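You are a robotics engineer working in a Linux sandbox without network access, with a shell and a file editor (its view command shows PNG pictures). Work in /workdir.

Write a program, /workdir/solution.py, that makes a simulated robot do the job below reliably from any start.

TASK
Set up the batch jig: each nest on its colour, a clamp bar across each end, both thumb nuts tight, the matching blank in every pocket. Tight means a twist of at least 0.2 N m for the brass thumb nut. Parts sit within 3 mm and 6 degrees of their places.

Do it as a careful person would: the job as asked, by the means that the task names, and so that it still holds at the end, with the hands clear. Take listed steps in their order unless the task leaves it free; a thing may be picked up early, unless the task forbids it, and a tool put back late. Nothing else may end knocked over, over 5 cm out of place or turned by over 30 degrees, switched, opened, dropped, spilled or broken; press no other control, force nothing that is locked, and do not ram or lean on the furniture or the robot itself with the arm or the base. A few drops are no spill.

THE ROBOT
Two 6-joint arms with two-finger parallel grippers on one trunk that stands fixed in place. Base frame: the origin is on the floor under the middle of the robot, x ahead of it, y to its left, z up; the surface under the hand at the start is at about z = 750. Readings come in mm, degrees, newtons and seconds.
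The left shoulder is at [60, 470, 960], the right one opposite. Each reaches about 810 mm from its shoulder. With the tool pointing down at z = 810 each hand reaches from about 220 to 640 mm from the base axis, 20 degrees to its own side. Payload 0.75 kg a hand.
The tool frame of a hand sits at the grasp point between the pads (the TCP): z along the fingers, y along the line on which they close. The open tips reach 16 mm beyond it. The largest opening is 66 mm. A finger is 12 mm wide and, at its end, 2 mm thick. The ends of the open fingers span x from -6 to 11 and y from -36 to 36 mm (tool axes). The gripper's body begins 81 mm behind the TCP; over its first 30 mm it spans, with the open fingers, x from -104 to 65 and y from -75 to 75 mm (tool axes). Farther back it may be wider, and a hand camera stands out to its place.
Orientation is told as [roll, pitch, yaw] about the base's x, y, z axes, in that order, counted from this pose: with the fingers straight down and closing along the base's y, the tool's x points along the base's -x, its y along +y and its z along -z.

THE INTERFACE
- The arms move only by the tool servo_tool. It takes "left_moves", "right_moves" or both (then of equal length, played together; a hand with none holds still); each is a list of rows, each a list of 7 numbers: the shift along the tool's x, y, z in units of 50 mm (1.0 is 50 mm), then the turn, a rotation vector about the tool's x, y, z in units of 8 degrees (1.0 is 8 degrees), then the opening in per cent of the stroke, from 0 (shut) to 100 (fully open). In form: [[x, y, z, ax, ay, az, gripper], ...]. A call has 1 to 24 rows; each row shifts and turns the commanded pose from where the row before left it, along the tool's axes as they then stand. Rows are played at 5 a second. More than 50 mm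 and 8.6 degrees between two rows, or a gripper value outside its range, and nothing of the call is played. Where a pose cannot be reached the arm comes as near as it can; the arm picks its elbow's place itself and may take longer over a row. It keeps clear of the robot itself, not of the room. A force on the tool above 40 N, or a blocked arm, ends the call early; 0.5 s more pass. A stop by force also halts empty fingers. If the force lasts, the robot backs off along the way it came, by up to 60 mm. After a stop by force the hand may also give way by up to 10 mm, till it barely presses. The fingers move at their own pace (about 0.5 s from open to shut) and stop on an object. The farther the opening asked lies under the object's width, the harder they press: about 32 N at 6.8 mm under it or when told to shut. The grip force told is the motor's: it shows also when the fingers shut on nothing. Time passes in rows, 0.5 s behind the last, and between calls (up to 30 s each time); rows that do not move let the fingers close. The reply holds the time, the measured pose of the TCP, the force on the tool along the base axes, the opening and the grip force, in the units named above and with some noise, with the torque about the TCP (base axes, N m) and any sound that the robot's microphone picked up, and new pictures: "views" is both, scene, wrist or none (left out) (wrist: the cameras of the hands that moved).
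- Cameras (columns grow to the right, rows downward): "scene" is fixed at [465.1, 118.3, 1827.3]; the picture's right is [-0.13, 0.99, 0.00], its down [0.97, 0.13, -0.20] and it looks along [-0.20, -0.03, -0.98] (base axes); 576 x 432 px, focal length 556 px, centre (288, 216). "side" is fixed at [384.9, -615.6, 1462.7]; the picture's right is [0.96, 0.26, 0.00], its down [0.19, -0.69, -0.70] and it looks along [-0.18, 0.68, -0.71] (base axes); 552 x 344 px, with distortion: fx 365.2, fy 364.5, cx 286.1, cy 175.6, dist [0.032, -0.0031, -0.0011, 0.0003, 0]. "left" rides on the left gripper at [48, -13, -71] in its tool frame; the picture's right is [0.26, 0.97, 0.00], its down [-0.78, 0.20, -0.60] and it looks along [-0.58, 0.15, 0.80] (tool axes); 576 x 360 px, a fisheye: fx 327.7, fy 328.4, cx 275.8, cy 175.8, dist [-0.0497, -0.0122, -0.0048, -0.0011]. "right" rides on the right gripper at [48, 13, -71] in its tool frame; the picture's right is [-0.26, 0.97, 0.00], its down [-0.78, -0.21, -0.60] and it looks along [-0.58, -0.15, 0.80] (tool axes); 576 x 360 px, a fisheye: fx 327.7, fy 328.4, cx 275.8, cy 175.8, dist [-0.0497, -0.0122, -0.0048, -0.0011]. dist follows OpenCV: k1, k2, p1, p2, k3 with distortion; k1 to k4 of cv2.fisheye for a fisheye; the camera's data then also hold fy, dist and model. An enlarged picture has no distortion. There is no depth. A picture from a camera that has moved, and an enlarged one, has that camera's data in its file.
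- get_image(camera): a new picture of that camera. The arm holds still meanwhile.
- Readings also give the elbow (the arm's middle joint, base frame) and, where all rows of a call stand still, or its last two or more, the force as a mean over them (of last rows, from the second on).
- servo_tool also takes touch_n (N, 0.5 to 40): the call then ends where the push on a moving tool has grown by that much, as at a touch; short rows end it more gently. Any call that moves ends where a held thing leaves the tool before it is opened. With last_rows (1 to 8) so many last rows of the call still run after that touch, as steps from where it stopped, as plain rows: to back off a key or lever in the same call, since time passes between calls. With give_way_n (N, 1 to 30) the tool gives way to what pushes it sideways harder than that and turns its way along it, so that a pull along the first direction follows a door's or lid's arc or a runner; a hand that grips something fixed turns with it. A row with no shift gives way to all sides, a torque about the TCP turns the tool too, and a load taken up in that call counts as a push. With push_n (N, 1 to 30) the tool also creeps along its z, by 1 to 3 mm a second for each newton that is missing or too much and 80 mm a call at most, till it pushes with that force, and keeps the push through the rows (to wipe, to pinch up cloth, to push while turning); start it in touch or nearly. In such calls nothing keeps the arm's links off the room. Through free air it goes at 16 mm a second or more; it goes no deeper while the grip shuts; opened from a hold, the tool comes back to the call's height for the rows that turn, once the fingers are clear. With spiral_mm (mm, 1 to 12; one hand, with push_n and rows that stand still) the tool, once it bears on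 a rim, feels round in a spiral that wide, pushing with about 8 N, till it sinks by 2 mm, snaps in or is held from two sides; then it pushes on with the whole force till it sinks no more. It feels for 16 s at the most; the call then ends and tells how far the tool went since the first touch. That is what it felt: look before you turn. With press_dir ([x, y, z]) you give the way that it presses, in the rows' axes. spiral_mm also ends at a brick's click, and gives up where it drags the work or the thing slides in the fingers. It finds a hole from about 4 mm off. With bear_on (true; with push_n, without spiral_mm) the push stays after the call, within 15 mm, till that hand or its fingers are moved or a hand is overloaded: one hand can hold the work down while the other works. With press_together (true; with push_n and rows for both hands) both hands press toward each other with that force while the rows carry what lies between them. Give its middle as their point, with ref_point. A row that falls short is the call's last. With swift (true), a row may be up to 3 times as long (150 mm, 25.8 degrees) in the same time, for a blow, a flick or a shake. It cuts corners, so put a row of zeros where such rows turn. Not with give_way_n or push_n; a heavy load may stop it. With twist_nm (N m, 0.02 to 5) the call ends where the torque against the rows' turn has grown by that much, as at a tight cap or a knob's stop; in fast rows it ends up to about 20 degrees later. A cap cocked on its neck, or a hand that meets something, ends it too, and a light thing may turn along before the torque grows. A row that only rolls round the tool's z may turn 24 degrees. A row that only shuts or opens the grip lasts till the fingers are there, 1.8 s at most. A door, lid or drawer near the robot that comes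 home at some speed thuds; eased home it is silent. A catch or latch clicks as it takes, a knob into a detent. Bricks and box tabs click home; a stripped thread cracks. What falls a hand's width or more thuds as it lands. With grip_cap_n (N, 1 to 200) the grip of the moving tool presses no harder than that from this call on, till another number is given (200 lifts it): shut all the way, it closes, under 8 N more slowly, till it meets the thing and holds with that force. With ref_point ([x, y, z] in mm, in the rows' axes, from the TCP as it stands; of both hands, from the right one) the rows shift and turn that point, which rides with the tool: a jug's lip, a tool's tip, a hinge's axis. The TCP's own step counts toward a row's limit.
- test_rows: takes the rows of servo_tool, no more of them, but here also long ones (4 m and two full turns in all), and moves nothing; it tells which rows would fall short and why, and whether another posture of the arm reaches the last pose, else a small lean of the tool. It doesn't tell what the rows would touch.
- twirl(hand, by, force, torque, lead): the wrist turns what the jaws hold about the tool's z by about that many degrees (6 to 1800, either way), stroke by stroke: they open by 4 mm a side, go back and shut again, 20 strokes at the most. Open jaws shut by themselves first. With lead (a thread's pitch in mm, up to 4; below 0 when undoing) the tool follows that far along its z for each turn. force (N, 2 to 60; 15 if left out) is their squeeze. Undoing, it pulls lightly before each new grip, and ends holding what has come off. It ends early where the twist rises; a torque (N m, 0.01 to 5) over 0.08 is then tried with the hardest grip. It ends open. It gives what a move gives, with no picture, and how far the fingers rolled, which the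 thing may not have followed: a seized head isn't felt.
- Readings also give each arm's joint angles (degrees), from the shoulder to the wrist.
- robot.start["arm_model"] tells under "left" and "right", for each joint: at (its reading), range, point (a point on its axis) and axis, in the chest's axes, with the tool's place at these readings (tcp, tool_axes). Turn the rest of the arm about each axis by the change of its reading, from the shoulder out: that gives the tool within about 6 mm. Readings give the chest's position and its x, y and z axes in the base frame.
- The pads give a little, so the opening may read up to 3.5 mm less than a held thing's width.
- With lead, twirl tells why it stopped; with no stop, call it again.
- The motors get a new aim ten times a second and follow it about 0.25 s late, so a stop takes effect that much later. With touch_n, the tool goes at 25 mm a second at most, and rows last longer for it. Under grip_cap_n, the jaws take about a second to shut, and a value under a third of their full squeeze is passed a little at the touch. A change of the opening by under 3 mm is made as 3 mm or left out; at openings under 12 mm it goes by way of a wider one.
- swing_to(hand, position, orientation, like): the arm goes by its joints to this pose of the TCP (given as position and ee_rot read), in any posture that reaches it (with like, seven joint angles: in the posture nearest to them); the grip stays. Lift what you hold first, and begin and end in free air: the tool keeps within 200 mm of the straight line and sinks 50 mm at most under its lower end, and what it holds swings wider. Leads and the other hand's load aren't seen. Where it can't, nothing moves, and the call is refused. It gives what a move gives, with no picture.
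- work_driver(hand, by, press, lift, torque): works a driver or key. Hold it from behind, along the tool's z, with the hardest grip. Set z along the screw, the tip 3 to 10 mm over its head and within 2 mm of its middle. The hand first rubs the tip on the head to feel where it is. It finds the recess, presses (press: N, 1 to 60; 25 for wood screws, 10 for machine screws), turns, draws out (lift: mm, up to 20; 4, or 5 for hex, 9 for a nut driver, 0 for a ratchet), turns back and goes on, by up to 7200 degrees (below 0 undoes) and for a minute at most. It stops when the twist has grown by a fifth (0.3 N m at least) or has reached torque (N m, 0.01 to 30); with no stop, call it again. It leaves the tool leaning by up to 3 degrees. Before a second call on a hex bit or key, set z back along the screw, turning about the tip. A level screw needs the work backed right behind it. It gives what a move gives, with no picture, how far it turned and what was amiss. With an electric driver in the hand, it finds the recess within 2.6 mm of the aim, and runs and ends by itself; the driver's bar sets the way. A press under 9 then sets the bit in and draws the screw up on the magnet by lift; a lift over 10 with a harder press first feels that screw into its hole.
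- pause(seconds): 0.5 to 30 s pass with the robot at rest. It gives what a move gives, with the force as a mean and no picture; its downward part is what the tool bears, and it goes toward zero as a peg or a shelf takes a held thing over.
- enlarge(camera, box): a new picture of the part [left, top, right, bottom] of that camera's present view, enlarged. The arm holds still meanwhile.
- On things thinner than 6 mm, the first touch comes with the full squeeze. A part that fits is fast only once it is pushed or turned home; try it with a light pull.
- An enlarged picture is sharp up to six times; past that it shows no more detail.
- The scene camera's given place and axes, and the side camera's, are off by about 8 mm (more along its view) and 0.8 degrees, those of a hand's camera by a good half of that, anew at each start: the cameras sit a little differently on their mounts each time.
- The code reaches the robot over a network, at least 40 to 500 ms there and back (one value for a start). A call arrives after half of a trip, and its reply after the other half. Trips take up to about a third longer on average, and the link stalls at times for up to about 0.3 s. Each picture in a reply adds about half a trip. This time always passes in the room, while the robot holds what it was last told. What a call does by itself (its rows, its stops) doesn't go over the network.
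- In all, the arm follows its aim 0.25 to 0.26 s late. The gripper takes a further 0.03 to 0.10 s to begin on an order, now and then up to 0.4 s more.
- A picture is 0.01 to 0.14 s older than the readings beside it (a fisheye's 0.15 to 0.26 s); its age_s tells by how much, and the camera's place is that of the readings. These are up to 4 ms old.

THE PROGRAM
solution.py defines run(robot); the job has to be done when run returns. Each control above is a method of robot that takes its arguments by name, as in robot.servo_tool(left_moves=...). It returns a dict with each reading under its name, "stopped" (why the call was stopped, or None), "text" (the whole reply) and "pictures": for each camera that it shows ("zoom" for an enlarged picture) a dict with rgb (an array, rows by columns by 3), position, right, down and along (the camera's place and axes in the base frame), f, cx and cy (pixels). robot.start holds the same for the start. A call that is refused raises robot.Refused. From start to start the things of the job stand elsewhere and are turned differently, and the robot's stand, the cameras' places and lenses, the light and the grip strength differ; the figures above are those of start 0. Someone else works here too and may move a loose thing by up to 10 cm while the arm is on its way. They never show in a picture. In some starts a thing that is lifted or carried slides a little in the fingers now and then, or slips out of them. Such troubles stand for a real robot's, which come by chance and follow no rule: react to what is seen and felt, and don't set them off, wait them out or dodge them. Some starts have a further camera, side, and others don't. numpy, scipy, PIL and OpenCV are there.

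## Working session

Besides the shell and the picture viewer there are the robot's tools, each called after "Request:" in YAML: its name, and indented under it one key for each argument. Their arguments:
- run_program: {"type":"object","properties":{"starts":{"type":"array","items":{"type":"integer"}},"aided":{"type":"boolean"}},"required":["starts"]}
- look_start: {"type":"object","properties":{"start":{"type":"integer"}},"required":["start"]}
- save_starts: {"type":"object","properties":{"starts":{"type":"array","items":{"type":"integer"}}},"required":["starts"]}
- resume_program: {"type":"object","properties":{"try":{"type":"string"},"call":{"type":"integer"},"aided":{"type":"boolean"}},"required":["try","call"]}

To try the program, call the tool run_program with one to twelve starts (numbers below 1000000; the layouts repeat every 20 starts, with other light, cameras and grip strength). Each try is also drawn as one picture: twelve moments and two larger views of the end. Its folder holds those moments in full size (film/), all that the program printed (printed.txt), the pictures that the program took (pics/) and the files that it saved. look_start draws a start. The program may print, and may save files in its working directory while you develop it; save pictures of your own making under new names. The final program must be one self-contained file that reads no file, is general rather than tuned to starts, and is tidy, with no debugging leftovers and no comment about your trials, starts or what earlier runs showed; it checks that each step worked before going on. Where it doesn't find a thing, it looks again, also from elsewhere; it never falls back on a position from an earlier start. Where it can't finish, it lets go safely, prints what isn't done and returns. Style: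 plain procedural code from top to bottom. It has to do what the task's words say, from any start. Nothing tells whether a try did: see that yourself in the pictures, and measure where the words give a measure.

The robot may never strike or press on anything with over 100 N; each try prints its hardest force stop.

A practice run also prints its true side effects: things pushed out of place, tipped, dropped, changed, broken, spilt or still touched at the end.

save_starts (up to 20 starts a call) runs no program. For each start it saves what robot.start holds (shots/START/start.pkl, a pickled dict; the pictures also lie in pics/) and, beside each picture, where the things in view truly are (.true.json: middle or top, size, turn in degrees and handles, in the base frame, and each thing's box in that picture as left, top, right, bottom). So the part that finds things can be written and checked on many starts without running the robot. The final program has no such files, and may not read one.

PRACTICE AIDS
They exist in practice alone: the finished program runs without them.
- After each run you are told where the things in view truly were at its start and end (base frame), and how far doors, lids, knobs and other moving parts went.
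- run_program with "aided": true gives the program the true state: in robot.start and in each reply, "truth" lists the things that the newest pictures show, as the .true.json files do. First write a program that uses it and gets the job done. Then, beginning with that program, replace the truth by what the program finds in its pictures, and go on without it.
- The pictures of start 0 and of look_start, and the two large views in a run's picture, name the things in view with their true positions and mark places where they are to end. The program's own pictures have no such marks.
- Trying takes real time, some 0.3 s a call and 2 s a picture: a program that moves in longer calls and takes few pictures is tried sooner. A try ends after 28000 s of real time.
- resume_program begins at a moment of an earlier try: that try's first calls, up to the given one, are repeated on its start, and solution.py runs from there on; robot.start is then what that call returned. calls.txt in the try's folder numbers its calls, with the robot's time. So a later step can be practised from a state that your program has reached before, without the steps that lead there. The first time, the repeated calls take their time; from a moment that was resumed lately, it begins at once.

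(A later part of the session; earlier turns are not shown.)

View /workdir/view/ends.png

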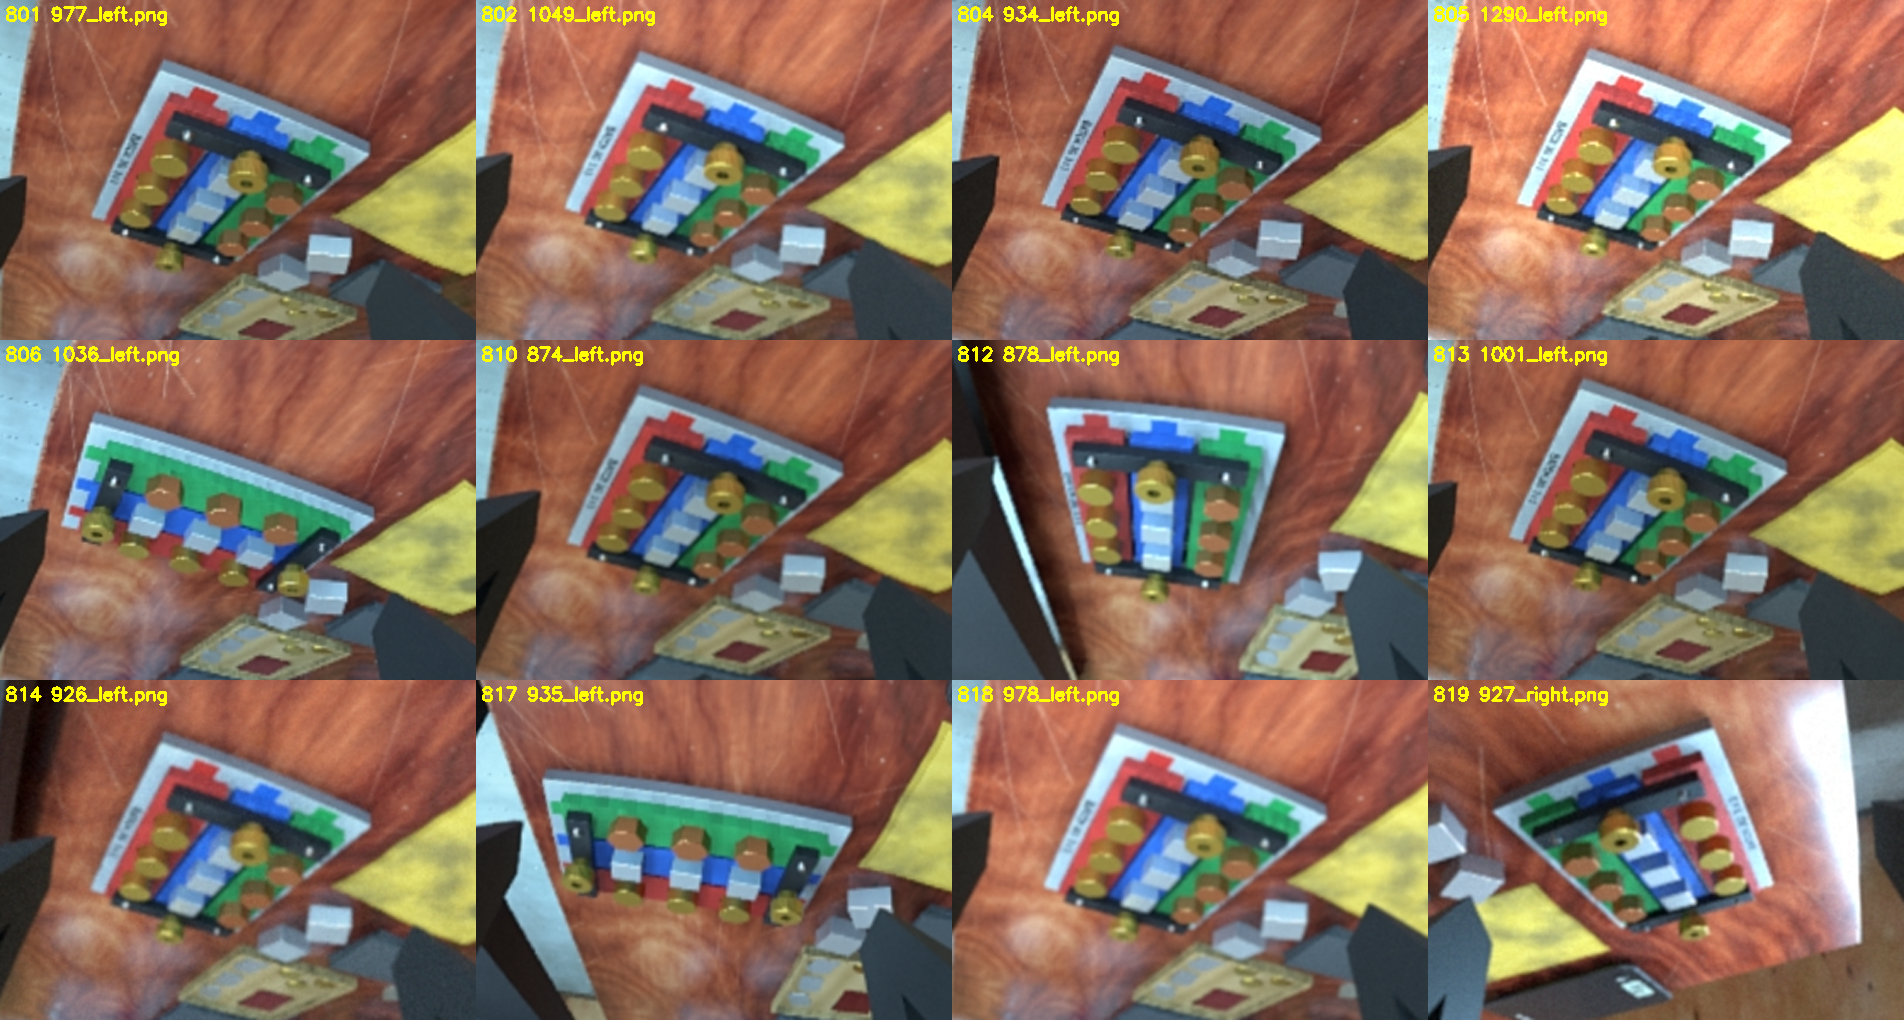

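Request:
run_program:
  starts: [900,903,907,908,909,911,915,916,905,912,914,917]
  aided: false

```text
start 900: the program ran to its end; ended at 1074 s after 904 calls; force stops 0; side effects: none; picture: runs/048_start900/film.png
truly, at the start (base frame, mm): jig plate middle [440.0, 190.0, 771.0], turned -90.0 degrees; red nest middle [387.0, 433.0, 755.0], turned 2.0 degrees; brass seal middle [340.0, 32.0, 762.0], turned 48.0 degrees; brass seal middle [305.0, -242.0, 762.0], turned -84.0 degrees; brass seal middle [451.0, -235.0, 762.0], turned 89.0 degrees; blue nest middle [427.0, 521.0, 755.0], turned -4.0 degrees; aluminium cube middle [340.0, -122.0, 762.0], turned -159.0 degrees; aluminium cube middle [355.0, -295.0, 762.0], turned -92.0 degrees; aluminium cube middle [315.0, -173.0, 762.0], turned 86.0 degrees; green nest middle [404.0, 363.0, 755.0], turned -3.0 degrees; copper hexagon middle [394.0, 3.0, 762.0], turned -178.0 degrees; copper hexagon middle [343.0, -38.0, 762.0], turned -83.0 degrees; copper hexagon middle [444.0, 14.0, 762.0], turned 176.0 degrees; clamp bar middle [467.0, -120.0, 755.0], turned 15.0 degrees; clamp bar middle [453.0, -179.0, 755.0], turned 6.0 degrees; brass thumb nut middle [325.0, 114.0, 760.0], turned -112.0 degrees
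truly, at the end (base frame, mm): jig plate middle [440.0, 190.0, 771.0], turned -90.0 degrees; red nest middle [394.0, 190.0, 769.0], turned -90.0 degrees; brass seal middle [395.0, 237.0, 776.0], turned 68.0 degrees; brass seal middle [395.0, 191.0, 776.0], turned -44.0 degrees; brass seal middle [395.0, 143.0, 776.0], turned 135.0 degrees; blue nest middle [439.0, 190.0, 769.0], turned -90.0 degrees; aluminium cube middle [439.0, 237.0, 776.0], turned 180.0 degrees; aluminium cube middle [439.0, 190.0, 776.0], turned 0.0 degrees; aluminium cube middle [439.0, 143.0, 776.0], turned 0.0 degrees; green nest middle [485.0, 190.0, 769.0], turned -90.0 degrees; copper hexagon middle [485.0, 237.0, 776.0], turned -150.0 degrees; copper hexagon middle [485.0, 143.0, 776.0], turned -90.0 degrees; copper hexagon middle [485.0, 190.0, 776.0], turned 150.0 degrees; clamp bar middle [440.0, 273.0, 779.0], turned 0.0 degrees; clamp bar middle [439.0, 106.0, 779.0], turned 0.0 degrees; brass thumb nut middle [440.0, 274.0, 794.0], turned -110.0 degrees
The jig is set up.

start 903: the program ran to its end; ended at 1187 s after 923 calls; force stops 0; side effects: none; picture: runs/048_start903/film.png
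truly, at the start (base frame, mm): jig plate middle [390.0, 190.0, 771.0], turned -90.0 degrees; red nest middle [375.0, 406.0, 755.0], turned -7.0 degrees; brass seal middle [452.0, 48.0, 762.0], turned -84.0 degrees; brass seal middle [317.0, 39.0, 762.0], turned -61.0 degrees; brass seal middle [364.0, -21.0, 762.0], turned 85.0 degrees; blue nest middle [356.0, 519.0, 755.0], turned 1.0 degrees; aluminium cube middle [255.0, 25.0, 762.0], turned -152.0 degrees; aluminium cube middle [285.0, -30.0, 762.0], turned 8.0 degrees; aluminium cube middle [356.0, -148.0, 762.0], turned 127.0 degrees; green nest middle [266.0, 182.0, 755.0], turned -94.0 degrees; copper hexagon middle [289.0, -309.0, 762.0], turned 9.0 degrees; copper hexagon middle [285.0, -149.0, 762.0], turned -129.0 degrees; copper hexagon middle [416.0, -24.0, 762.0], turned -177.0 degrees; clamp bar middle [407.0, -95.0, 755.0], turned -9.0 degrees; clamp bar middle [350.0, -293.0, 755.0], turned -108.0 degrees; brass thumb nut middle [272.0, -74.0, 760.0], turned 172.0 degrees
truly, at the end (base frame, mm): jig plate middle [390.0, 190.0, 771.0], turned -90.0 degrees; red nest middle [345.0, 190.0, 769.0], turned -90.0 degrees; brass seal middle [345.0, 143.0, 776.0], turned 22.0 degrees; brass seal middle [344.0, 237.0, 776.0], turned -45.0 degrees; brass seal middle [345.0, 190.0, 776.0], turned -171.0 degrees; blue nest middle [390.0, 190.0, 769.0], turned -90.0 degrees; aluminium cube middle [390.0, 237.0, 776.0], turned -1.0 degrees; aluminium cube middle [390.0, 143.0, 776.0], turned -1.0 degrees; aluminium cube middle [390.0, 190.0, 776.0], turned 90.0 degrees; green nest middle [435.0, 190.0, 769.0], turned -90.0 degrees; copper hexagon middle [435.0, 143.0, 776.0], turned 90.0 degrees;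 copper hexagon middle [436.0, 190.0, 776.0], turned -30.0 degrees; copper hexagon middle [436.0, 237.0, 776.0], turned -90.0 degrees; clamp bar middle [390.0, 106.0, 779.0], turned -180.0 degrees; clamp bar middle [389.0, 274.0, 779.0], turned -180.0 degrees; brass thumb nut middle [390.0, 106.0, 794.0], turned -154.0 degrees
Looking again: the seal is not where it was
The jig is set up.

start 907: the program ran to its end; ended at 1248 s after 982 calls; force stops 0; side effects: none; picture: runs/048_start907/film.png
truly, at the start (base frame, mm): jig plate middle [440.0, 40.0, 771.0], turned -90.0 degrees; red nest middle [419.0, 315.0, 755.0], turned 4.0 degrees; brass seal middle [391.0, -125.0, 762.0], turned 21.0 degrees; brass seal middle [513.0, -435.0, 762.0], turned -25.0 degrees; brass seal middle [452.0, -219.0, 762.0], turned -88.0 degrees; blue nest middle [387.0, 390.0, 755.0], turned 5.0 degrees; aluminium cube middle [421.0, -405.0, 762.0], turned -172.0 degrees; aluminium cube middle [309.0, -355.0, 762.0], turned 6.0 degrees; aluminium cube middle [377.0, -213.0, 762.0], turned 43.0 degrees; green nest middle [423.0, 217.0, 755.0], turned 1.0 degrees; copper hexagon middle [314.0, -164.0, 762.0], turned -22.0 degrees; copper hexagon middle [327.0, -63.0, 762.0], turned -151.0 degrees; copper hexagon middle [367.0, -408.0, 762.0], turned 76.0 degrees; clamp bar middle [461.0, -286.0, 755.0], turned -9.0 degrees; clamp bar middle [460.0, -349.0, 755.0], turned 18.0 degrees; brass thumb nut middle [314.0, -258.0, 760.0], turned -172.0 degrees
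truly, at the end (base frame, mm): jig plate middle [440.0, 40.0, 771.0], turned -90.0 degrees; red nest middle [395.0, 40.0, 769.0], turned -90.0 degrees; brass seal middle [395.0, 41.0, 776.0], turned 34.0 degrees; brass seal middle [395.0, 87.0, 776.0], turned 62.0 degrees; brass seal middle [395.0, -7.0, 776.0], turned -54.0 degrees; blue nest middle [440.0, 40.0, 769.0], turned -90.0 degrees; aluminium cube middle [440.0, 39.0, 776.0], turned 90.0 degrees; aluminium cube middle [440.0, 87.0, 776.0], turned -1.0 degrees; aluminium cube middle [439.0, -7.0, 776.0], turned 180.0 degrees; green nest middle [485.0, 40.0, 769.0], turned 90.0 degrees; copper hexagon middle [485.0, 87.0, 776.0], turned -30.0 degrees; copper hexagon middle [486.0, -7.0, 776.0], turned -30.0 degrees; copper hexagon middle [485.0, 40.0, 776.0], turned -90.0 degrees; clamp bar middle [440.0, 124.0, 779.0], turned 180.0 degrees; clamp bar middle [440.0, -43.0, 779.0], turned 0.0 degrees; brass thumb nut middle [440.0, -44.0, 794.0], turned -121.0 degrees
Looking again: the nut does not sit in its place
The jig is set up.

start 908: the program ran to its end; ended at 1113 s after 907 calls; force stops 0; side effects: none; picture: runs/048_start908/film.png
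truly, at the start (base frame, mm): jig plate middle [490.0, 190.0, 771.0], turned -90.0 degrees; red nest middle [445.0, 437.0, 755.0], turned 5.0 degrees; brass seal middle [521.0, 36.0, 762.0], turned 147.0 degrees; brass seal middle [412.0, -6.0, 762.0], turned -131.0 degrees; brass seal middle [541.0, -68.0, 762.0], turned 159.0 degrees; blue nest middle [463.0, 517.0, 755.0], turned 5.0 degrees; aluminium cube middle [485.0, -252.0, 762.0], turned 113.0 degrees; aluminium cube middle [369.0, 70.0, 762.0], turned 1.0 degrees; aluminium cube middle [553.0, -281.0, 762.0], turned 164.0 degrees; green nest middle [470.0, 362.0, 755.0], turned 0.0 degrees; copper hexagon middle [460.0, -83.0, 762.0], turned -6.0 degrees; copper hexagon middle [376.0, 152.0, 762.0], turned 47.0 degrees; copper hexagon middle [413.0, -321.0, 762.0], turned -143.0 degrees; clamp bar middle [515.0, -158.0, 755.0], turned 1.0 degrees; clamp bar middle [498.0, -199.0, 755.0], turned 5.0 degrees; brass thumb nut middle [394.0, -70.0, 760.0], turned -2.0 degrees
truly, at the end (base frame, mm): jig plate middle [490.0, 190.0, 771.0], turned -90.0 degrees; red nest middle [444.0, 190.0, 769.0], turned -90.0 degrees; brass seal middle [444.0, 143.0, 776.0], turned -167.0 degrees; brass seal middle [445.0, 237.0, 776.0], turned -153.0 degrees; brass seal middle [444.0, 190.0, 776.0], turned 129.0 degrees; blue nest middle [489.0, 190.0, 769.0], turned -90.0 degrees; aluminium cube middle [489.0, 143.0, 776.0], turned 90.0 degrees; aluminium cube middle [489.0, 237.0, 776.0], turned 0.0 degrees; aluminium cube middle [489.0, 190.0, 776.0], turned -90.0 degrees; green nest middle [535.0, 190.0, 769.0], turned -90.0 degrees; copper hexagon middle [535.0, 190.0, 776.0], turned 90.0 degrees; copper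 hexagon middle [536.0, 237.0, 776.0], turned 30.0 degrees; copper hexagon middle [535.0, 143.0, 776.0], turned -151.0 degrees; clamp bar middle [490.0, 274.0, 779.0], turned 180.0 degrees; clamp bar middle [489.0, 106.0, 779.0], turned -180.0 degrees; brass thumb nut middle [490.0, 274.0, 794.0], turned 59.0 degrees
The jig is set up.

start 909: the program ran to its end; ended at 1507 s after 1038 calls; force stops 0; side effects: none; picture: runs/048_start909/film.png
truly, at the start (base frame, mm): jig plate middle [490.0, 140.0, 771.0], turned -90.0 degrees; red nest middle [477.0, 380.0, 755.0], turned 3.0 degrees; brass seal middle [396.0, -156.0, 762.0], turned -164.0 degrees; brass seal middle [360.0, 127.0, 762.0], turned -50.0 degrees; brass seal middle [396.0, -362.0, 762.0], turned 155.0 degrees; blue nest middle [473.0, 460.0, 755.0], turned 1.0 degrees; aluminium cube middle [383.0, -24.0, 762.0], turned 39.0 degrees; aluminium cube middle [373.0, 48.0, 762.0], turned -163.0 degrees; aluminium cube middle [460.0, -23.0, 762.0], turned -59.0 degrees; green nest middle [476.0, 316.0, 755.0], turned -1.0 degrees; copper hexagon middle [512.0, -145.0, 762.0], turned 100.0 degrees; copper hexagon middle [343.0, -93.0, 762.0], turned -139.0 degrees; copper hexagon middle [441.0, -101.0, 762.0], turned -10.0 degrees; clamp bar middle [516.0, -194.0, 755.0], turned 3.0 degrees; clamp bar middle [502.0, -307.0, 755.0], turned -50.0 degrees; brass thumb nut middle [492.0, -77.0, 760.0], turned -45.0 degrees
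truly, at the end (base frame, mm): jig plate middle [490.0, 140.0, 771.0], turned -90.0 degrees; red nest middle [445.0, 140.0, 769.0], turned -90.0 degrees; brass seal middle [445.0, 140.0, 776.0], turned -134.0 degrees; brass seal middle [445.0, 93.0, 776.0], turned -44.0 degrees; brass seal middle [445.0, 187.0, 776.0], turned -91.0 degrees; blue nest middle [490.0, 141.0, 769.0], turned -90.0 degrees; aluminium cube middle [490.0, 140.0, 776.0], turned 0.0 degrees; aluminium cube middle [490.0, 94.0, 776.0], turned 180.0 degrees; aluminium cube middle [489.0, 188.0, 776.0], turned -90.0 degrees; green nest middle [535.0, 140.0, 769.0], turned 90.0 degrees; copper hexagon middle [534.0, 186.0, 776.0], turned 90.0 degrees; copper hexagon middle [535.0, 93.0, 776.0], turned -150.0 degrees; copper hexagon middle [535.0, 140.0, 776.0], turned -30.0 degrees; clamp bar middle [490.0, 224.0, 779.0], turned 180.0 degrees; clamp bar middle [490.0, 56.0, 779.0], turned 0.0 degrees; brass thumb nut middle [490.0, 56.0, 794.0], turned -112.0 degrees
Looking again: the right arm was stopped (right hand): the held thing left the tool; the commanded pose is now the measured one
Looking again: the right arm was stopped (right hand): the held thing left the tool; the commanded pose is now the measured one
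Looking again: the hexagon is not where it was
The jig is set up.

start 911: the program ran to its end; ended at 1313 s after 1124 calls; force stops 0; side effects: none; picture: runs/048_start911/film.png
truly, at the start (base frame, mm): jig plate middle [490.0, 40.0, 771.0], turned -90.0 degrees; red nest middle [452.0, 291.0, 755.0], turned 0.0 degrees; brass seal middle [541.0, -222.0, 762.0], turned -95.0 degrees; brass seal middle [379.0, 36.0, 762.0], turned 173.0 degrees; brass seal middle [386.0, -337.0, 762.0], turned -70.0 degrees; blue nest middle [465.0, 367.0, 755.0], turned -8.0 degrees; aluminium cube middle [451.0, -220.0, 762.0], turned -165.0 degrees; aluminium cube middle [439.0, -166.0, 762.0], turned -179.0 degrees; aluminium cube middle [513.0, -175.0, 762.0], turned -41.0 degrees; green nest middle [445.0, 207.0, 755.0], turned -172.0 degrees; copper hexagon middle [458.0, -105.0, 762.0], turned 4.0 degrees; copper hexagon middle [359.0, -210.0, 762.0], turned -26.0 degrees; copper hexagon middle [451.0, -410.0, 762.0], turned -40.0 degrees; clamp bar middle [505.0, -274.0, 755.0], turned 4.0 degrees; clamp bar middle [486.0, -351.0, 755.0], turned 12.0 degrees; brass thumb nut middle [370.0, -77.0, 760.0], turned 70.0 degrees
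truly, at the end (base frame, mm): jig plate middle [490.0, 40.0, 771.0], turned -90.0 degrees; red nest middle [444.0, 40.0, 769.0], turned -90.0 degrees; brass seal middle [445.0, 87.0, 776.0], turned 112.0 degrees; brass seal middle [445.0, -7.0, 776.0], turned -163.0 degrees; brass seal middle [445.0, 40.0, 777.0], turned -165.0 degrees; blue nest middle [490.0, 40.0, 769.0], turned 90.0 degrees; aluminium cube middle [490.0, 41.0, 776.0], turned 91.0 degrees; aluminium cube middle [489.0, 88.0, 776.0], turned -180.0 degrees; aluminium cube middle [490.0, -7.0, 776.0], turned -90.0 degrees; green nest middle [535.0, 40.0, 769.0], turned -90.0 degrees; copper hexagon middle [535.0, -7.0, 776.0], turned -30.0 degrees; copper hexagon middle [536.0, 87.0, 776.0], turned 30.0 degrees; copper hexagon middle [536.0, 41.0, 776.0], turned -150.0 degrees; clamp bar middle [490.0, -44.0, 779.0], turned 0.0 degrees; clamp bar middle [490.0, 124.0, 779.0], turned 0.0 degrees; brass thumb nut middle [490.0, -44.0, 794.0], turned 45.0 degrees
Looking again: the left arm was stopped (left hand): the held thing left the tool; the commanded pose is now the measured one
Looking again: the hexagon is not where it was
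Looking again: the left arm was stopped in row 6 (left hand): the held thing left the tool; the commanded pose is now the measured one
Looking again: the right arm was stopped in row 7 (right hand): the held thing left the tool; the commanded pose is now the measured one
Looking again: the left arm was stopped in row 7 (left hand): the held thing left the tool; the commanded pose is now the measured one
The jig is set up.

start 915: the program ran to its end; ended at 1202 s after 1027 calls; force stops 0; side effects: none; picture: runs/048_start915/film.png
truly, at the start (base frame, mm): jig plate middle [490.0, 190.0, 771.0], turned -90.0 degrees; red nest middle [469.0, 444.0, 755.0], turned 2.0 degrees; brass seal middle [436.0, -51.0, 762.0], turned -84.0 degrees; brass seal middle [485.0, -26.0, 762.0], turned 119.0 degrees; brass seal middle [542.0, -19.0, 762.0], turned 47.0 degrees; blue nest middle [460.0, 510.0, 755.0], turned -2.0 degrees; aluminium cube middle [365.0, 106.0, 762.0], turned 31.0 degrees; aluminium cube middle [371.0, -53.0, 762.0], turned 62.0 degrees; aluminium cube middle [399.0, -170.0, 762.0], turned 74.0 degrees; green nest middle [499.0, 342.0, 755.0], turned 1.0 degrees; copper hexagon middle [430.0, -235.0, 762.0], turned 25.0 degrees; copper hexagon middle [381.0, 16.0, 762.0], turned 18.0 degrees; copper hexagon middle [513.0, -293.0, 762.0], turned -69.0 degrees; clamp bar middle [509.0, -119.0, 755.0], turned 1.0 degrees; clamp bar middle [513.0, -176.0, 755.0], turned 0.0 degrees; brass thumb nut middle [373.0, 184.0, 760.0], turned 112.0 degrees
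truly, at the end (base frame, mm): jig plate middle [490.0, 190.0, 771.0], turned -90.0 degrees; red nest middle [445.0, 190.0, 769.0], turned -90.0 degrees; brass seal middle [445.0, 236.0, 776.0], turned 22.0 degrees; brass seal middle [445.0, 142.0, 776.0], turned 68.0 degrees; brass seal middle [445.0, 189.0, 776.0], turned 167.0 degrees; blue nest middle [490.0, 189.0, 769.0], turned -90.0 degrees; aluminium cube middle [490.0, 237.0, 776.0], turned 0.0 degrees; aluminium cube middle [491.0, 142.0, 776.0], turned 0.0 degrees; aluminium cube middle [491.0, 190.0, 776.0], turned 90.0 degrees; green nest middle [535.0, 189.0, 769.0], turned -90.0 degrees; copper hexagon middle [535.0, 189.0, 776.0], turned 30.0 degrees; copper hexagon middle [536.0, 236.0, 776.0], turned -30.0 degrees; copper hexagon middle [536.0, 142.0, 776.0], turned -30.0 degrees; clamp bar middle [490.0, 106.0, 779.0], turned 0.0 degrees; clamp bar middle [490.0, 273.0, 779.0], turned 180.0 degrees; brass thumb nut middle [490.0, 274.0, 794.0], turned 113.0 degrees
Looking again: the bar is not where it was
Looking again: the left arm was stopped (left hand): the held thing left the tool; the commanded pose is now the measured one
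The jig is set up.

start 916: the program ran to its end; ended at 1419 s after 1020 calls; force stops 0; side effects: none; picture: runs/048_start916/film.png
truly, at the start (base frame, mm): jig plate middle [440.0, 190.0, 771.0], turned -90.0 degrees; red nest middle [414.0, 429.0, 755.0], turned 7.0 degrees; brass seal middle [389.0, -10.0, 762.0], turned -2.0 degrees; brass seal middle [372.0, -75.0, 762.0], turned -53.0 degrees; brass seal middle [323.0, 139.0, 762.0], turned 24.0 degrees; blue nest middle [427.0, 513.0, 755.0], turned -3.0 degrees; aluminium cube middle [312.0, -54.0, 762.0], turned 134.0 degrees; aluminium cube middle [309.0, 206.0, 762.0], turned -32.0 degrees; aluminium cube middle [369.0, -213.0, 762.0], turned 135.0 degrees; green nest middle [438.0, 343.0, 755.0], turned 2.0 degrees; copper hexagon middle [508.0, 1.0, 762.0], turned -165.0 degrees; copper hexagon middle [294.0, -1.0, 762.0], turned 136.0 degrees; copper hexagon middle [444.0, 27.0, 762.0], turned 110.0 degrees; clamp bar middle [473.0, -97.0, 755.0], turned -110.0 degrees; clamp bar middle [510.0, -288.0, 755.0], turned -102.0 degrees; brass thumb nut middle [294.0, -143.0, 760.0], turned 178.0 degrees
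truly, at the end (base frame, mm): jig plate middle [440.0, 190.0, 771.0], turned -90.0 degrees; red nest middle [394.0, 190.0, 769.0], turned -90.0 degrees; brass seal middle [389.0, -10.0, 762.0], turned -2.0 degrees; brass seal middle [372.0, -75.0, 762.0], turned -53.0 degrees; brass seal middle [323.0, 139.0, 762.0], turned 24.0 degrees; blue nest middle [440.0, 189.0, 769.0], turned -90.0 degrees; aluminium cube middle [312.0, -54.0, 762.0], turned 134.0 degrees; aluminium cube middle [309.0, 206.0, 762.0], turned -32.0 degrees; aluminium cube middle [369.0, -213.0, 762.0], turned 135.0 degrees; green nest middle [484.0, 190.0, 769.0], turned -90.0 degrees; copper hexagon middle [508.0, 1.0, 762.0], turned -165.0 degrees; copper hexagon middle [294.0, -1.0, 762.0], turned 135.0 degrees; copper hexagon middle [444.0, 27.0, 762.0], turned 110.0 degrees; clamp bar middle [440.0, 105.0, 779.0], turned 0.0 degrees; clamp bar middle [439.0, 274.0, 779.0], turned 180.0 degrees; brass thumb nut middle [440.0, 274.0, 794.0], turned 93.0 degrees
Looking again: the right arm was stopped (right hand): the held thing left the tool; the commanded pose is now the measured one
Looking again: the nut does not sit in its place
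Looking again: no nut can be found and brought to its place
Looking again: no nut can be found and brought to its place
Looking again: the nut is not where it was
Looking again: the nut is not where it was
Looking again: the nut is not where it was
Looking again: the nut is not where it was
Looking again: the nut is not where it was
Looking again: the right arm was stopped (right hand): the held thing left the tool; the commanded pose is now the measured one
Looking again: the nut is not where it was
Not done: nut, seal, seal, seal, hexagon, hexagon, hexagon, cube, cube, cube

start 905: the program ran to its end; ended at 1590 s after 1089 calls; force stops 0; side effects: none; picture: runs/048_start905/film.png
truly, at the start (base frame, mm): jig plate middle [540.0, 40.0, 771.0], turned -90.0 degrees; red nest middle [528.0, 290.0, 755.0], turned 1.0 degrees; brass seal middle [546.0, -190.0, 762.0], turned 145.0 degrees; brass seal middle [416.0, 142.0, 762.0], turned -108.0 degrees; brass seal middle [467.0, -176.0, 762.0], turned 37.0 degrees; blue nest middle [502.0, 377.0, 755.0], turned 176.0 degrees; aluminium cube middle [415.0, -17.0, 762.0], turned -13.0 degrees; aluminium cube middle [439.0, -274.0, 762.0], turned -36.0 degrees; aluminium cube middle [413.0, 57.0, 762.0], turned -11.0 degrees; green nest middle [511.0, 209.0, 755.0], turned -1.0 degrees; copper hexagon middle [583.0, -486.0, 762.0], turned 24.0 degrees; copper hexagon middle [398.0, -95.0, 762.0], turned 166.0 degrees; copper hexagon middle [494.0, -246.0, 762.0], turned -3.0 degrees; clamp bar middle [526.0, -332.0, 755.0], turned -5.0 degrees; clamp bar middle [465.0, -388.0, 755.0], turned -179.0 degrees; brass thumb nut middle [414.0, -174.0, 760.0], turned -156.0 degrees
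truly, at the end (base frame, mm): jig plate middle [539.0, 40.0, 771.0], turned -90.0 degrees; red nest middle [494.0, 40.0, 769.0], turned 90.0 degrees; brass seal middle [494.0, -7.0, 776.0], turned 156.0 degrees; brass seal middle [494.0, 86.0, 776.0], turned -112.0 degrees; brass seal middle [494.0, 40.0, 777.0], turned -39.0 degrees; blue nest middle [539.0, 39.0, 769.0], turned -90.0 degrees; aluminium cube middle [539.0, 86.0, 776.0], turned 1.0 degrees; aluminium cube middle [539.0, -7.0, 776.0], turned -91.0 degrees; aluminium cube middle [539.0, 39.0, 776.0], turned 90.0 degrees; green nest middle [585.0, 40.0, 769.0], turned -90.0 degrees; copper hexagon middle [584.0, 40.0, 776.0], turned 90.0 degrees; copper hexagon middle [584.0, -7.0, 776.0], turned 150.0 degrees; copper hexagon middle [584.0, 87.0, 776.0], turned 29.0 degrees; clamp bar middle [540.0, 124.0, 779.0], turned -180.0 degrees; clamp bar middle [539.0, -44.0, 779.0], turned 0.0 degrees; brass thumb nut middle [539.0, -44.0, 794.0], turned -99.0 degrees
The jig is set up.

start 912: the program ran to its end; ended at 1257 s after 840 calls; force stops 0; side effects: none; picture: runs/048_start912/film.png
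truly, at the start (base frame, mm): jig plate middle [313.0, 148.0, 771.0], turned -88.0 degrees; red nest middle [320.0, 375.0, 755.0], turned -2.0 degrees; brass seal middle [206.0, -155.0, 762.0], turned -154.0 degrees; brass seal middle [392.0, -138.0, 762.0], turned -176.0 degrees; brass seal middle [227.0, -257.0, 762.0], turned 129.0 degrees; blue nest middle [320.0, 447.0, 755.0], turned 4.0 degrees; aluminium cube middle [391.0, -22.0, 762.0], turned -9.0 degrees; aluminium cube middle [344.0, -36.0, 762.0], turned 109.0 degrees; aluminium cube middle [224.0, -50.0, 762.0], turned -29.0 degrees; green nest middle [320.0, 312.0, 755.0], turned 0.0 degrees; copper hexagon middle [299.0, -76.0, 762.0], turned -84.0 degrees; copper hexagon middle [292.0, -7.0, 762.0], turned -66.0 degrees; copper hexagon middle [378.0, -87.0, 762.0], turned 149.0 degrees; clamp bar middle [358.0, -184.0, 755.0], turned 3.0 degrees; clamp bar middle [355.0, -249.0, 755.0], turned 150.0 degrees; brass thumb nut middle [293.0, -127.0, 760.0], turned 175.0 degrees
truly, at the end (base frame, mm): jig plate middle [313.0, 148.0, 771.0], turned -88.0 degrees; red nest middle [268.0, 146.0, 769.0], turned -89.0 degrees; brass seal middle [266.0, 193.0, 776.0], turned -80.0 degrees; brass seal middle [268.0, 147.0, 777.0], turned 78.0 degrees; brass seal middle [269.0, 100.0, 776.0], turned 31.0 degrees; blue nest middle [313.0, 148.0, 769.0], turned -89.0 degrees; aluminium cube middle [312.0, 195.0, 776.0], turned 91.0 degrees; aluminium cube middle [313.0, 148.0, 776.0], turned -178.0 degrees; aluminium cube middle [313.0, 101.0, 776.0], turned 91.0 degrees; green nest middle [358.0, 149.0, 769.0], turned -88.0 degrees; copper hexagon middle [358.0, 149.0, 776.0], turned -88.0 degrees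; copper hexagon middle [357.0, 196.0, 776.0], turned -88.0 degrees; copper hexagon middle [360.0, 102.0, 776.0], turned 152.0 degrees; clamp bar middle [315.0, 64.0, 779.0], turned 1.0 degrees; clamp bar middle [310.0, 232.0, 779.0], turned 1.0 degrees; brass thumb nut middle [310.0, 232.0, 794.0], turned 30.0 degrees
The jig is set up.

start 914: the program ran to its end; ended at 1086 s after 849 calls; force stops 0; side effects: none; picture: runs/048_start914/film.png
truly, at the start (base frame, mm): jig plate middle [340.0, 190.0, 771.0], turned -90.0 degrees; red nest middle [311.0, 439.0, 755.0], turned -2.0 degrees; brass seal middle [228.0, 231.0, 762.0], turned -12.0 degrees; brass seal middle [254.0, -27.0, 762.0], turned 107.0 degrees; brass seal middle [306.0, 40.0, 762.0], turned 171.0 degrees; blue nest middle [322.0, 523.0, 755.0], turned -2.0 degrees; aluminium cube middle [386.0, -262.0, 762.0], turned -56.0 degrees; aluminium cube middle [213.0, 104.0, 762.0], turned -40.0 degrees; aluminium cube middle [235.0, 34.0, 762.0], turned -155.0 degrees; green nest middle [301.0, 363.0, 755.0], turned 0.0 degrees; copper hexagon middle [382.0, -160.0, 762.0], turned -1.0 degrees; copper hexagon middle [225.0, -83.0, 762.0], turned 17.0 degrees; copper hexagon middle [391.0, -10.0, 762.0], turned 33.0 degrees; clamp bar middle [327.0, -91.0, 755.0], turned 106.0 degrees; clamp bar middle [222.0, -247.0, 755.0], turned -76.0 degrees; brass thumb nut middle [332.0, -229.0, 760.0], turned 87.0 degrees
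truly, at the end (base frame, mm): jig plate middle [340.0, 190.0, 771.0], turned -90.0 degrees; red nest middle [294.0, 190.0, 769.0], turned -90.0 degrees; brass seal middle [294.0, 143.0, 776.0], turned -46.0 degrees; brass seal middle [294.0, 237.0, 776.0], turned 106.0 degrees; brass seal middle [294.0, 190.0, 776.0], turned -178.0 degrees; blue nest middle [340.0, 190.0, 769.0], turned -90.0 degrees; aluminium cube middle [340.0, 143.0, 776.0], turned 89.0 degrees; aluminium cube middle [339.0, 190.0, 776.0], turned 0.0 degrees; aluminium cube middle [340.0, 237.0, 776.0], turned -90.0 degrees; green nest middle [385.0, 190.0, 769.0], turned -90.0 degrees; copper hexagon middle [384.0, 142.0, 776.0], turned -30.0 degrees; copper hexagon middle [385.0, 189.0, 776.0], turned -30.0 degrees; copper hexagon middle [385.0, 237.0, 776.0], turned -151.0 degrees; clamp bar middle [340.0, 274.0, 779.0], turned 0.0 degrees; clamp bar middle [340.0, 106.0, 779.0], turned 0.0 degrees; brass thumb nut middle [339.0, 106.0, 794.0], turned -175.0 degrees
The jig is set up.

start 917: the program ran to its end; ended at 1500 s after 1101 calls; force stops 0; side effects: none; picture: runs/048_start917/film.png
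truly, at the start (base frame, mm): jig plate middle [363.0, 38.0, 771.0], turned -3.0 degrees; red nest middle [354.0, 273.0, 755.0], turned 0.0 degrees; brass seal middle [361.0, -95.0, 762.0], turned 108.0 degrees; brass seal middle [419.0, -183.0, 762.0], turned 104.0 degrees; brass seal middle [352.0, -219.0, 762.0], turned 81.0 degrees; blue nest middle [380.0, 366.0, 755.0], turned 1.0 degrees; aluminium cube middle [291.0, -78.0, 762.0], turned -28.0 degrees; aluminium cube middle [300.0, -359.0, 762.0], turned -4.0 degrees; aluminium cube middle [452.0, -124.0, 762.0], turned -35.0 degrees; green nest middle [365.0, 167.0, 755.0], turned -2.0 degrees; copper hexagon middle [281.0, -216.0, 762.0], turned 117.0 degrees; copper hexagon middle [291.0, -152.0, 762.0], turned 96.0 degrees; copper hexagon middle [313.0, -298.0, 762.0], turned 104.0 degrees; clamp bar middle [414.0, -270.0, 755.0], turned 8.0 degrees; clamp bar middle [310.0, -419.0, 755.0], turned -14.0 degrees; brass thumb nut middle [260.0, -274.0, 760.0], turned -144.0 degrees
truly, at the end (base frame, mm): jig plate middle [363.0, 38.0, 771.0], turned -3.0 degrees; red nest middle [360.0, -7.0, 769.0], turned -3.0 degrees; brass seal middle [360.0, -8.0, 776.0], turned 133.0 degrees; brass seal middle [407.0, -10.0, 776.0], turned -139.0 degrees; brass seal middle [313.0, -5.0, 776.0], turned 101.0 degrees; blue nest middle [363.0, 38.0, 769.0], turned -3.0 degrees; aluminium cube middle [410.0, 35.0, 776.0], turned -4.0 degrees; aluminium cube middle [363.0, 38.0, 776.0], turned 176.0 degrees; aluminium cube middle [315.0, 40.0, 776.0], turned -93.0 degrees; green nest middle [365.0, 83.0, 769.0], turned -3.0 degrees; copper hexagon middle [318.0, 86.0, 776.0], turned 177.0 degrees; copper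 hexagon middle [412.0, 80.0, 776.0], turned -3.0 degrees; copper hexagon middle [365.0, 83.0, 776.0], turned -3.0 degrees; clamp bar middle [447.0, 33.0, 779.0], turned -93.0 degrees; clamp bar middle [279.0, 43.0, 779.0], turned 87.0 degrees; brass thumb nut middle [447.0, 33.0, 794.0], turned -18.0 degrees
Looking again: the right arm was stopped in row 1 (right hand): the held thing left the tool; the commanded pose is now the measured one
Looking again: the right arm was stopped in row 8 (right hand): the held thing left the tool; the commanded pose is now the measured one
The jig is set up.
```

```bash
cd /workdir; cmp solution.py dev/jig_047.py && echo "solution = jig_047"; python tools/ends.py 048; ls runs/048_start916/pics | wc -l; grep -n "stopped\|left the" runs/048_start916/calls.txt | head; tail -3 runs/048_start916/calls.txt; cat tools/ends.py tools/mont.py
```

```text
solution = jig_047
456
1018 1414.8 s swing_to
1019 1416.0 s pause
1020 1418.7 s swing_to
import glob,os,sys,cv2,numpy as np
tiles=[]
for d in sorted(glob.glob('/workdir/runs/%s_start*'%sys.argv[1])):
    ps=sorted(glob.glob(d+'/pics/*.png'),key=lambda p:int(os.path.basename(p).split('_')[0]))
    im=cv2.imread(ps[-1])
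    im=cv2.resize(im[0:200,150:430],None,fx=1.7,fy=1.7,interpolation=cv2.INTER_CUBIC)
    cv2.putText(im,d[-3:]+' '+os.path.basename(ps[-1]),(5,20),0,0.6,(0,255,255),2)
    tiles.append(im)
while len(tiles)%4: tiles.append(tiles[0]*0)
cv2.imwrite('/workdir/view/ends.png',np.vstack([np.hstack(tiles[i:i+4]) for i in range(0,len(tiles),4)]))
import sys, numpy as np
from PIL import Image, ImageDraw
# mont.py out cols scale files...
out,cols,sc=sys.argv[1],int(sys.argv[2]),float(sys.argv[3]); fs=sys.argv[4:]
ims=[Image.open(f).convert('RGB') for f in fs]
ims=[i.resize((int(i.width*sc),int(i.height*sc)),Image.LANCZOS) for i in ims]
w=max(i.width for i in ims); h=max(i.height for i in ims)
M=Image.new('RGB',(w*cols,h*((len(ims)+cols-1)//cols)))
for k,(i,f) in enumerate(zip(ims,fs)):
    ImageDraw.Draw(i).text((3,3),f.split('/')[-1],fill=(255,255,0)); M.paste(i,(w*(k%cols),h*(k//cols)))
M.save(out)
```

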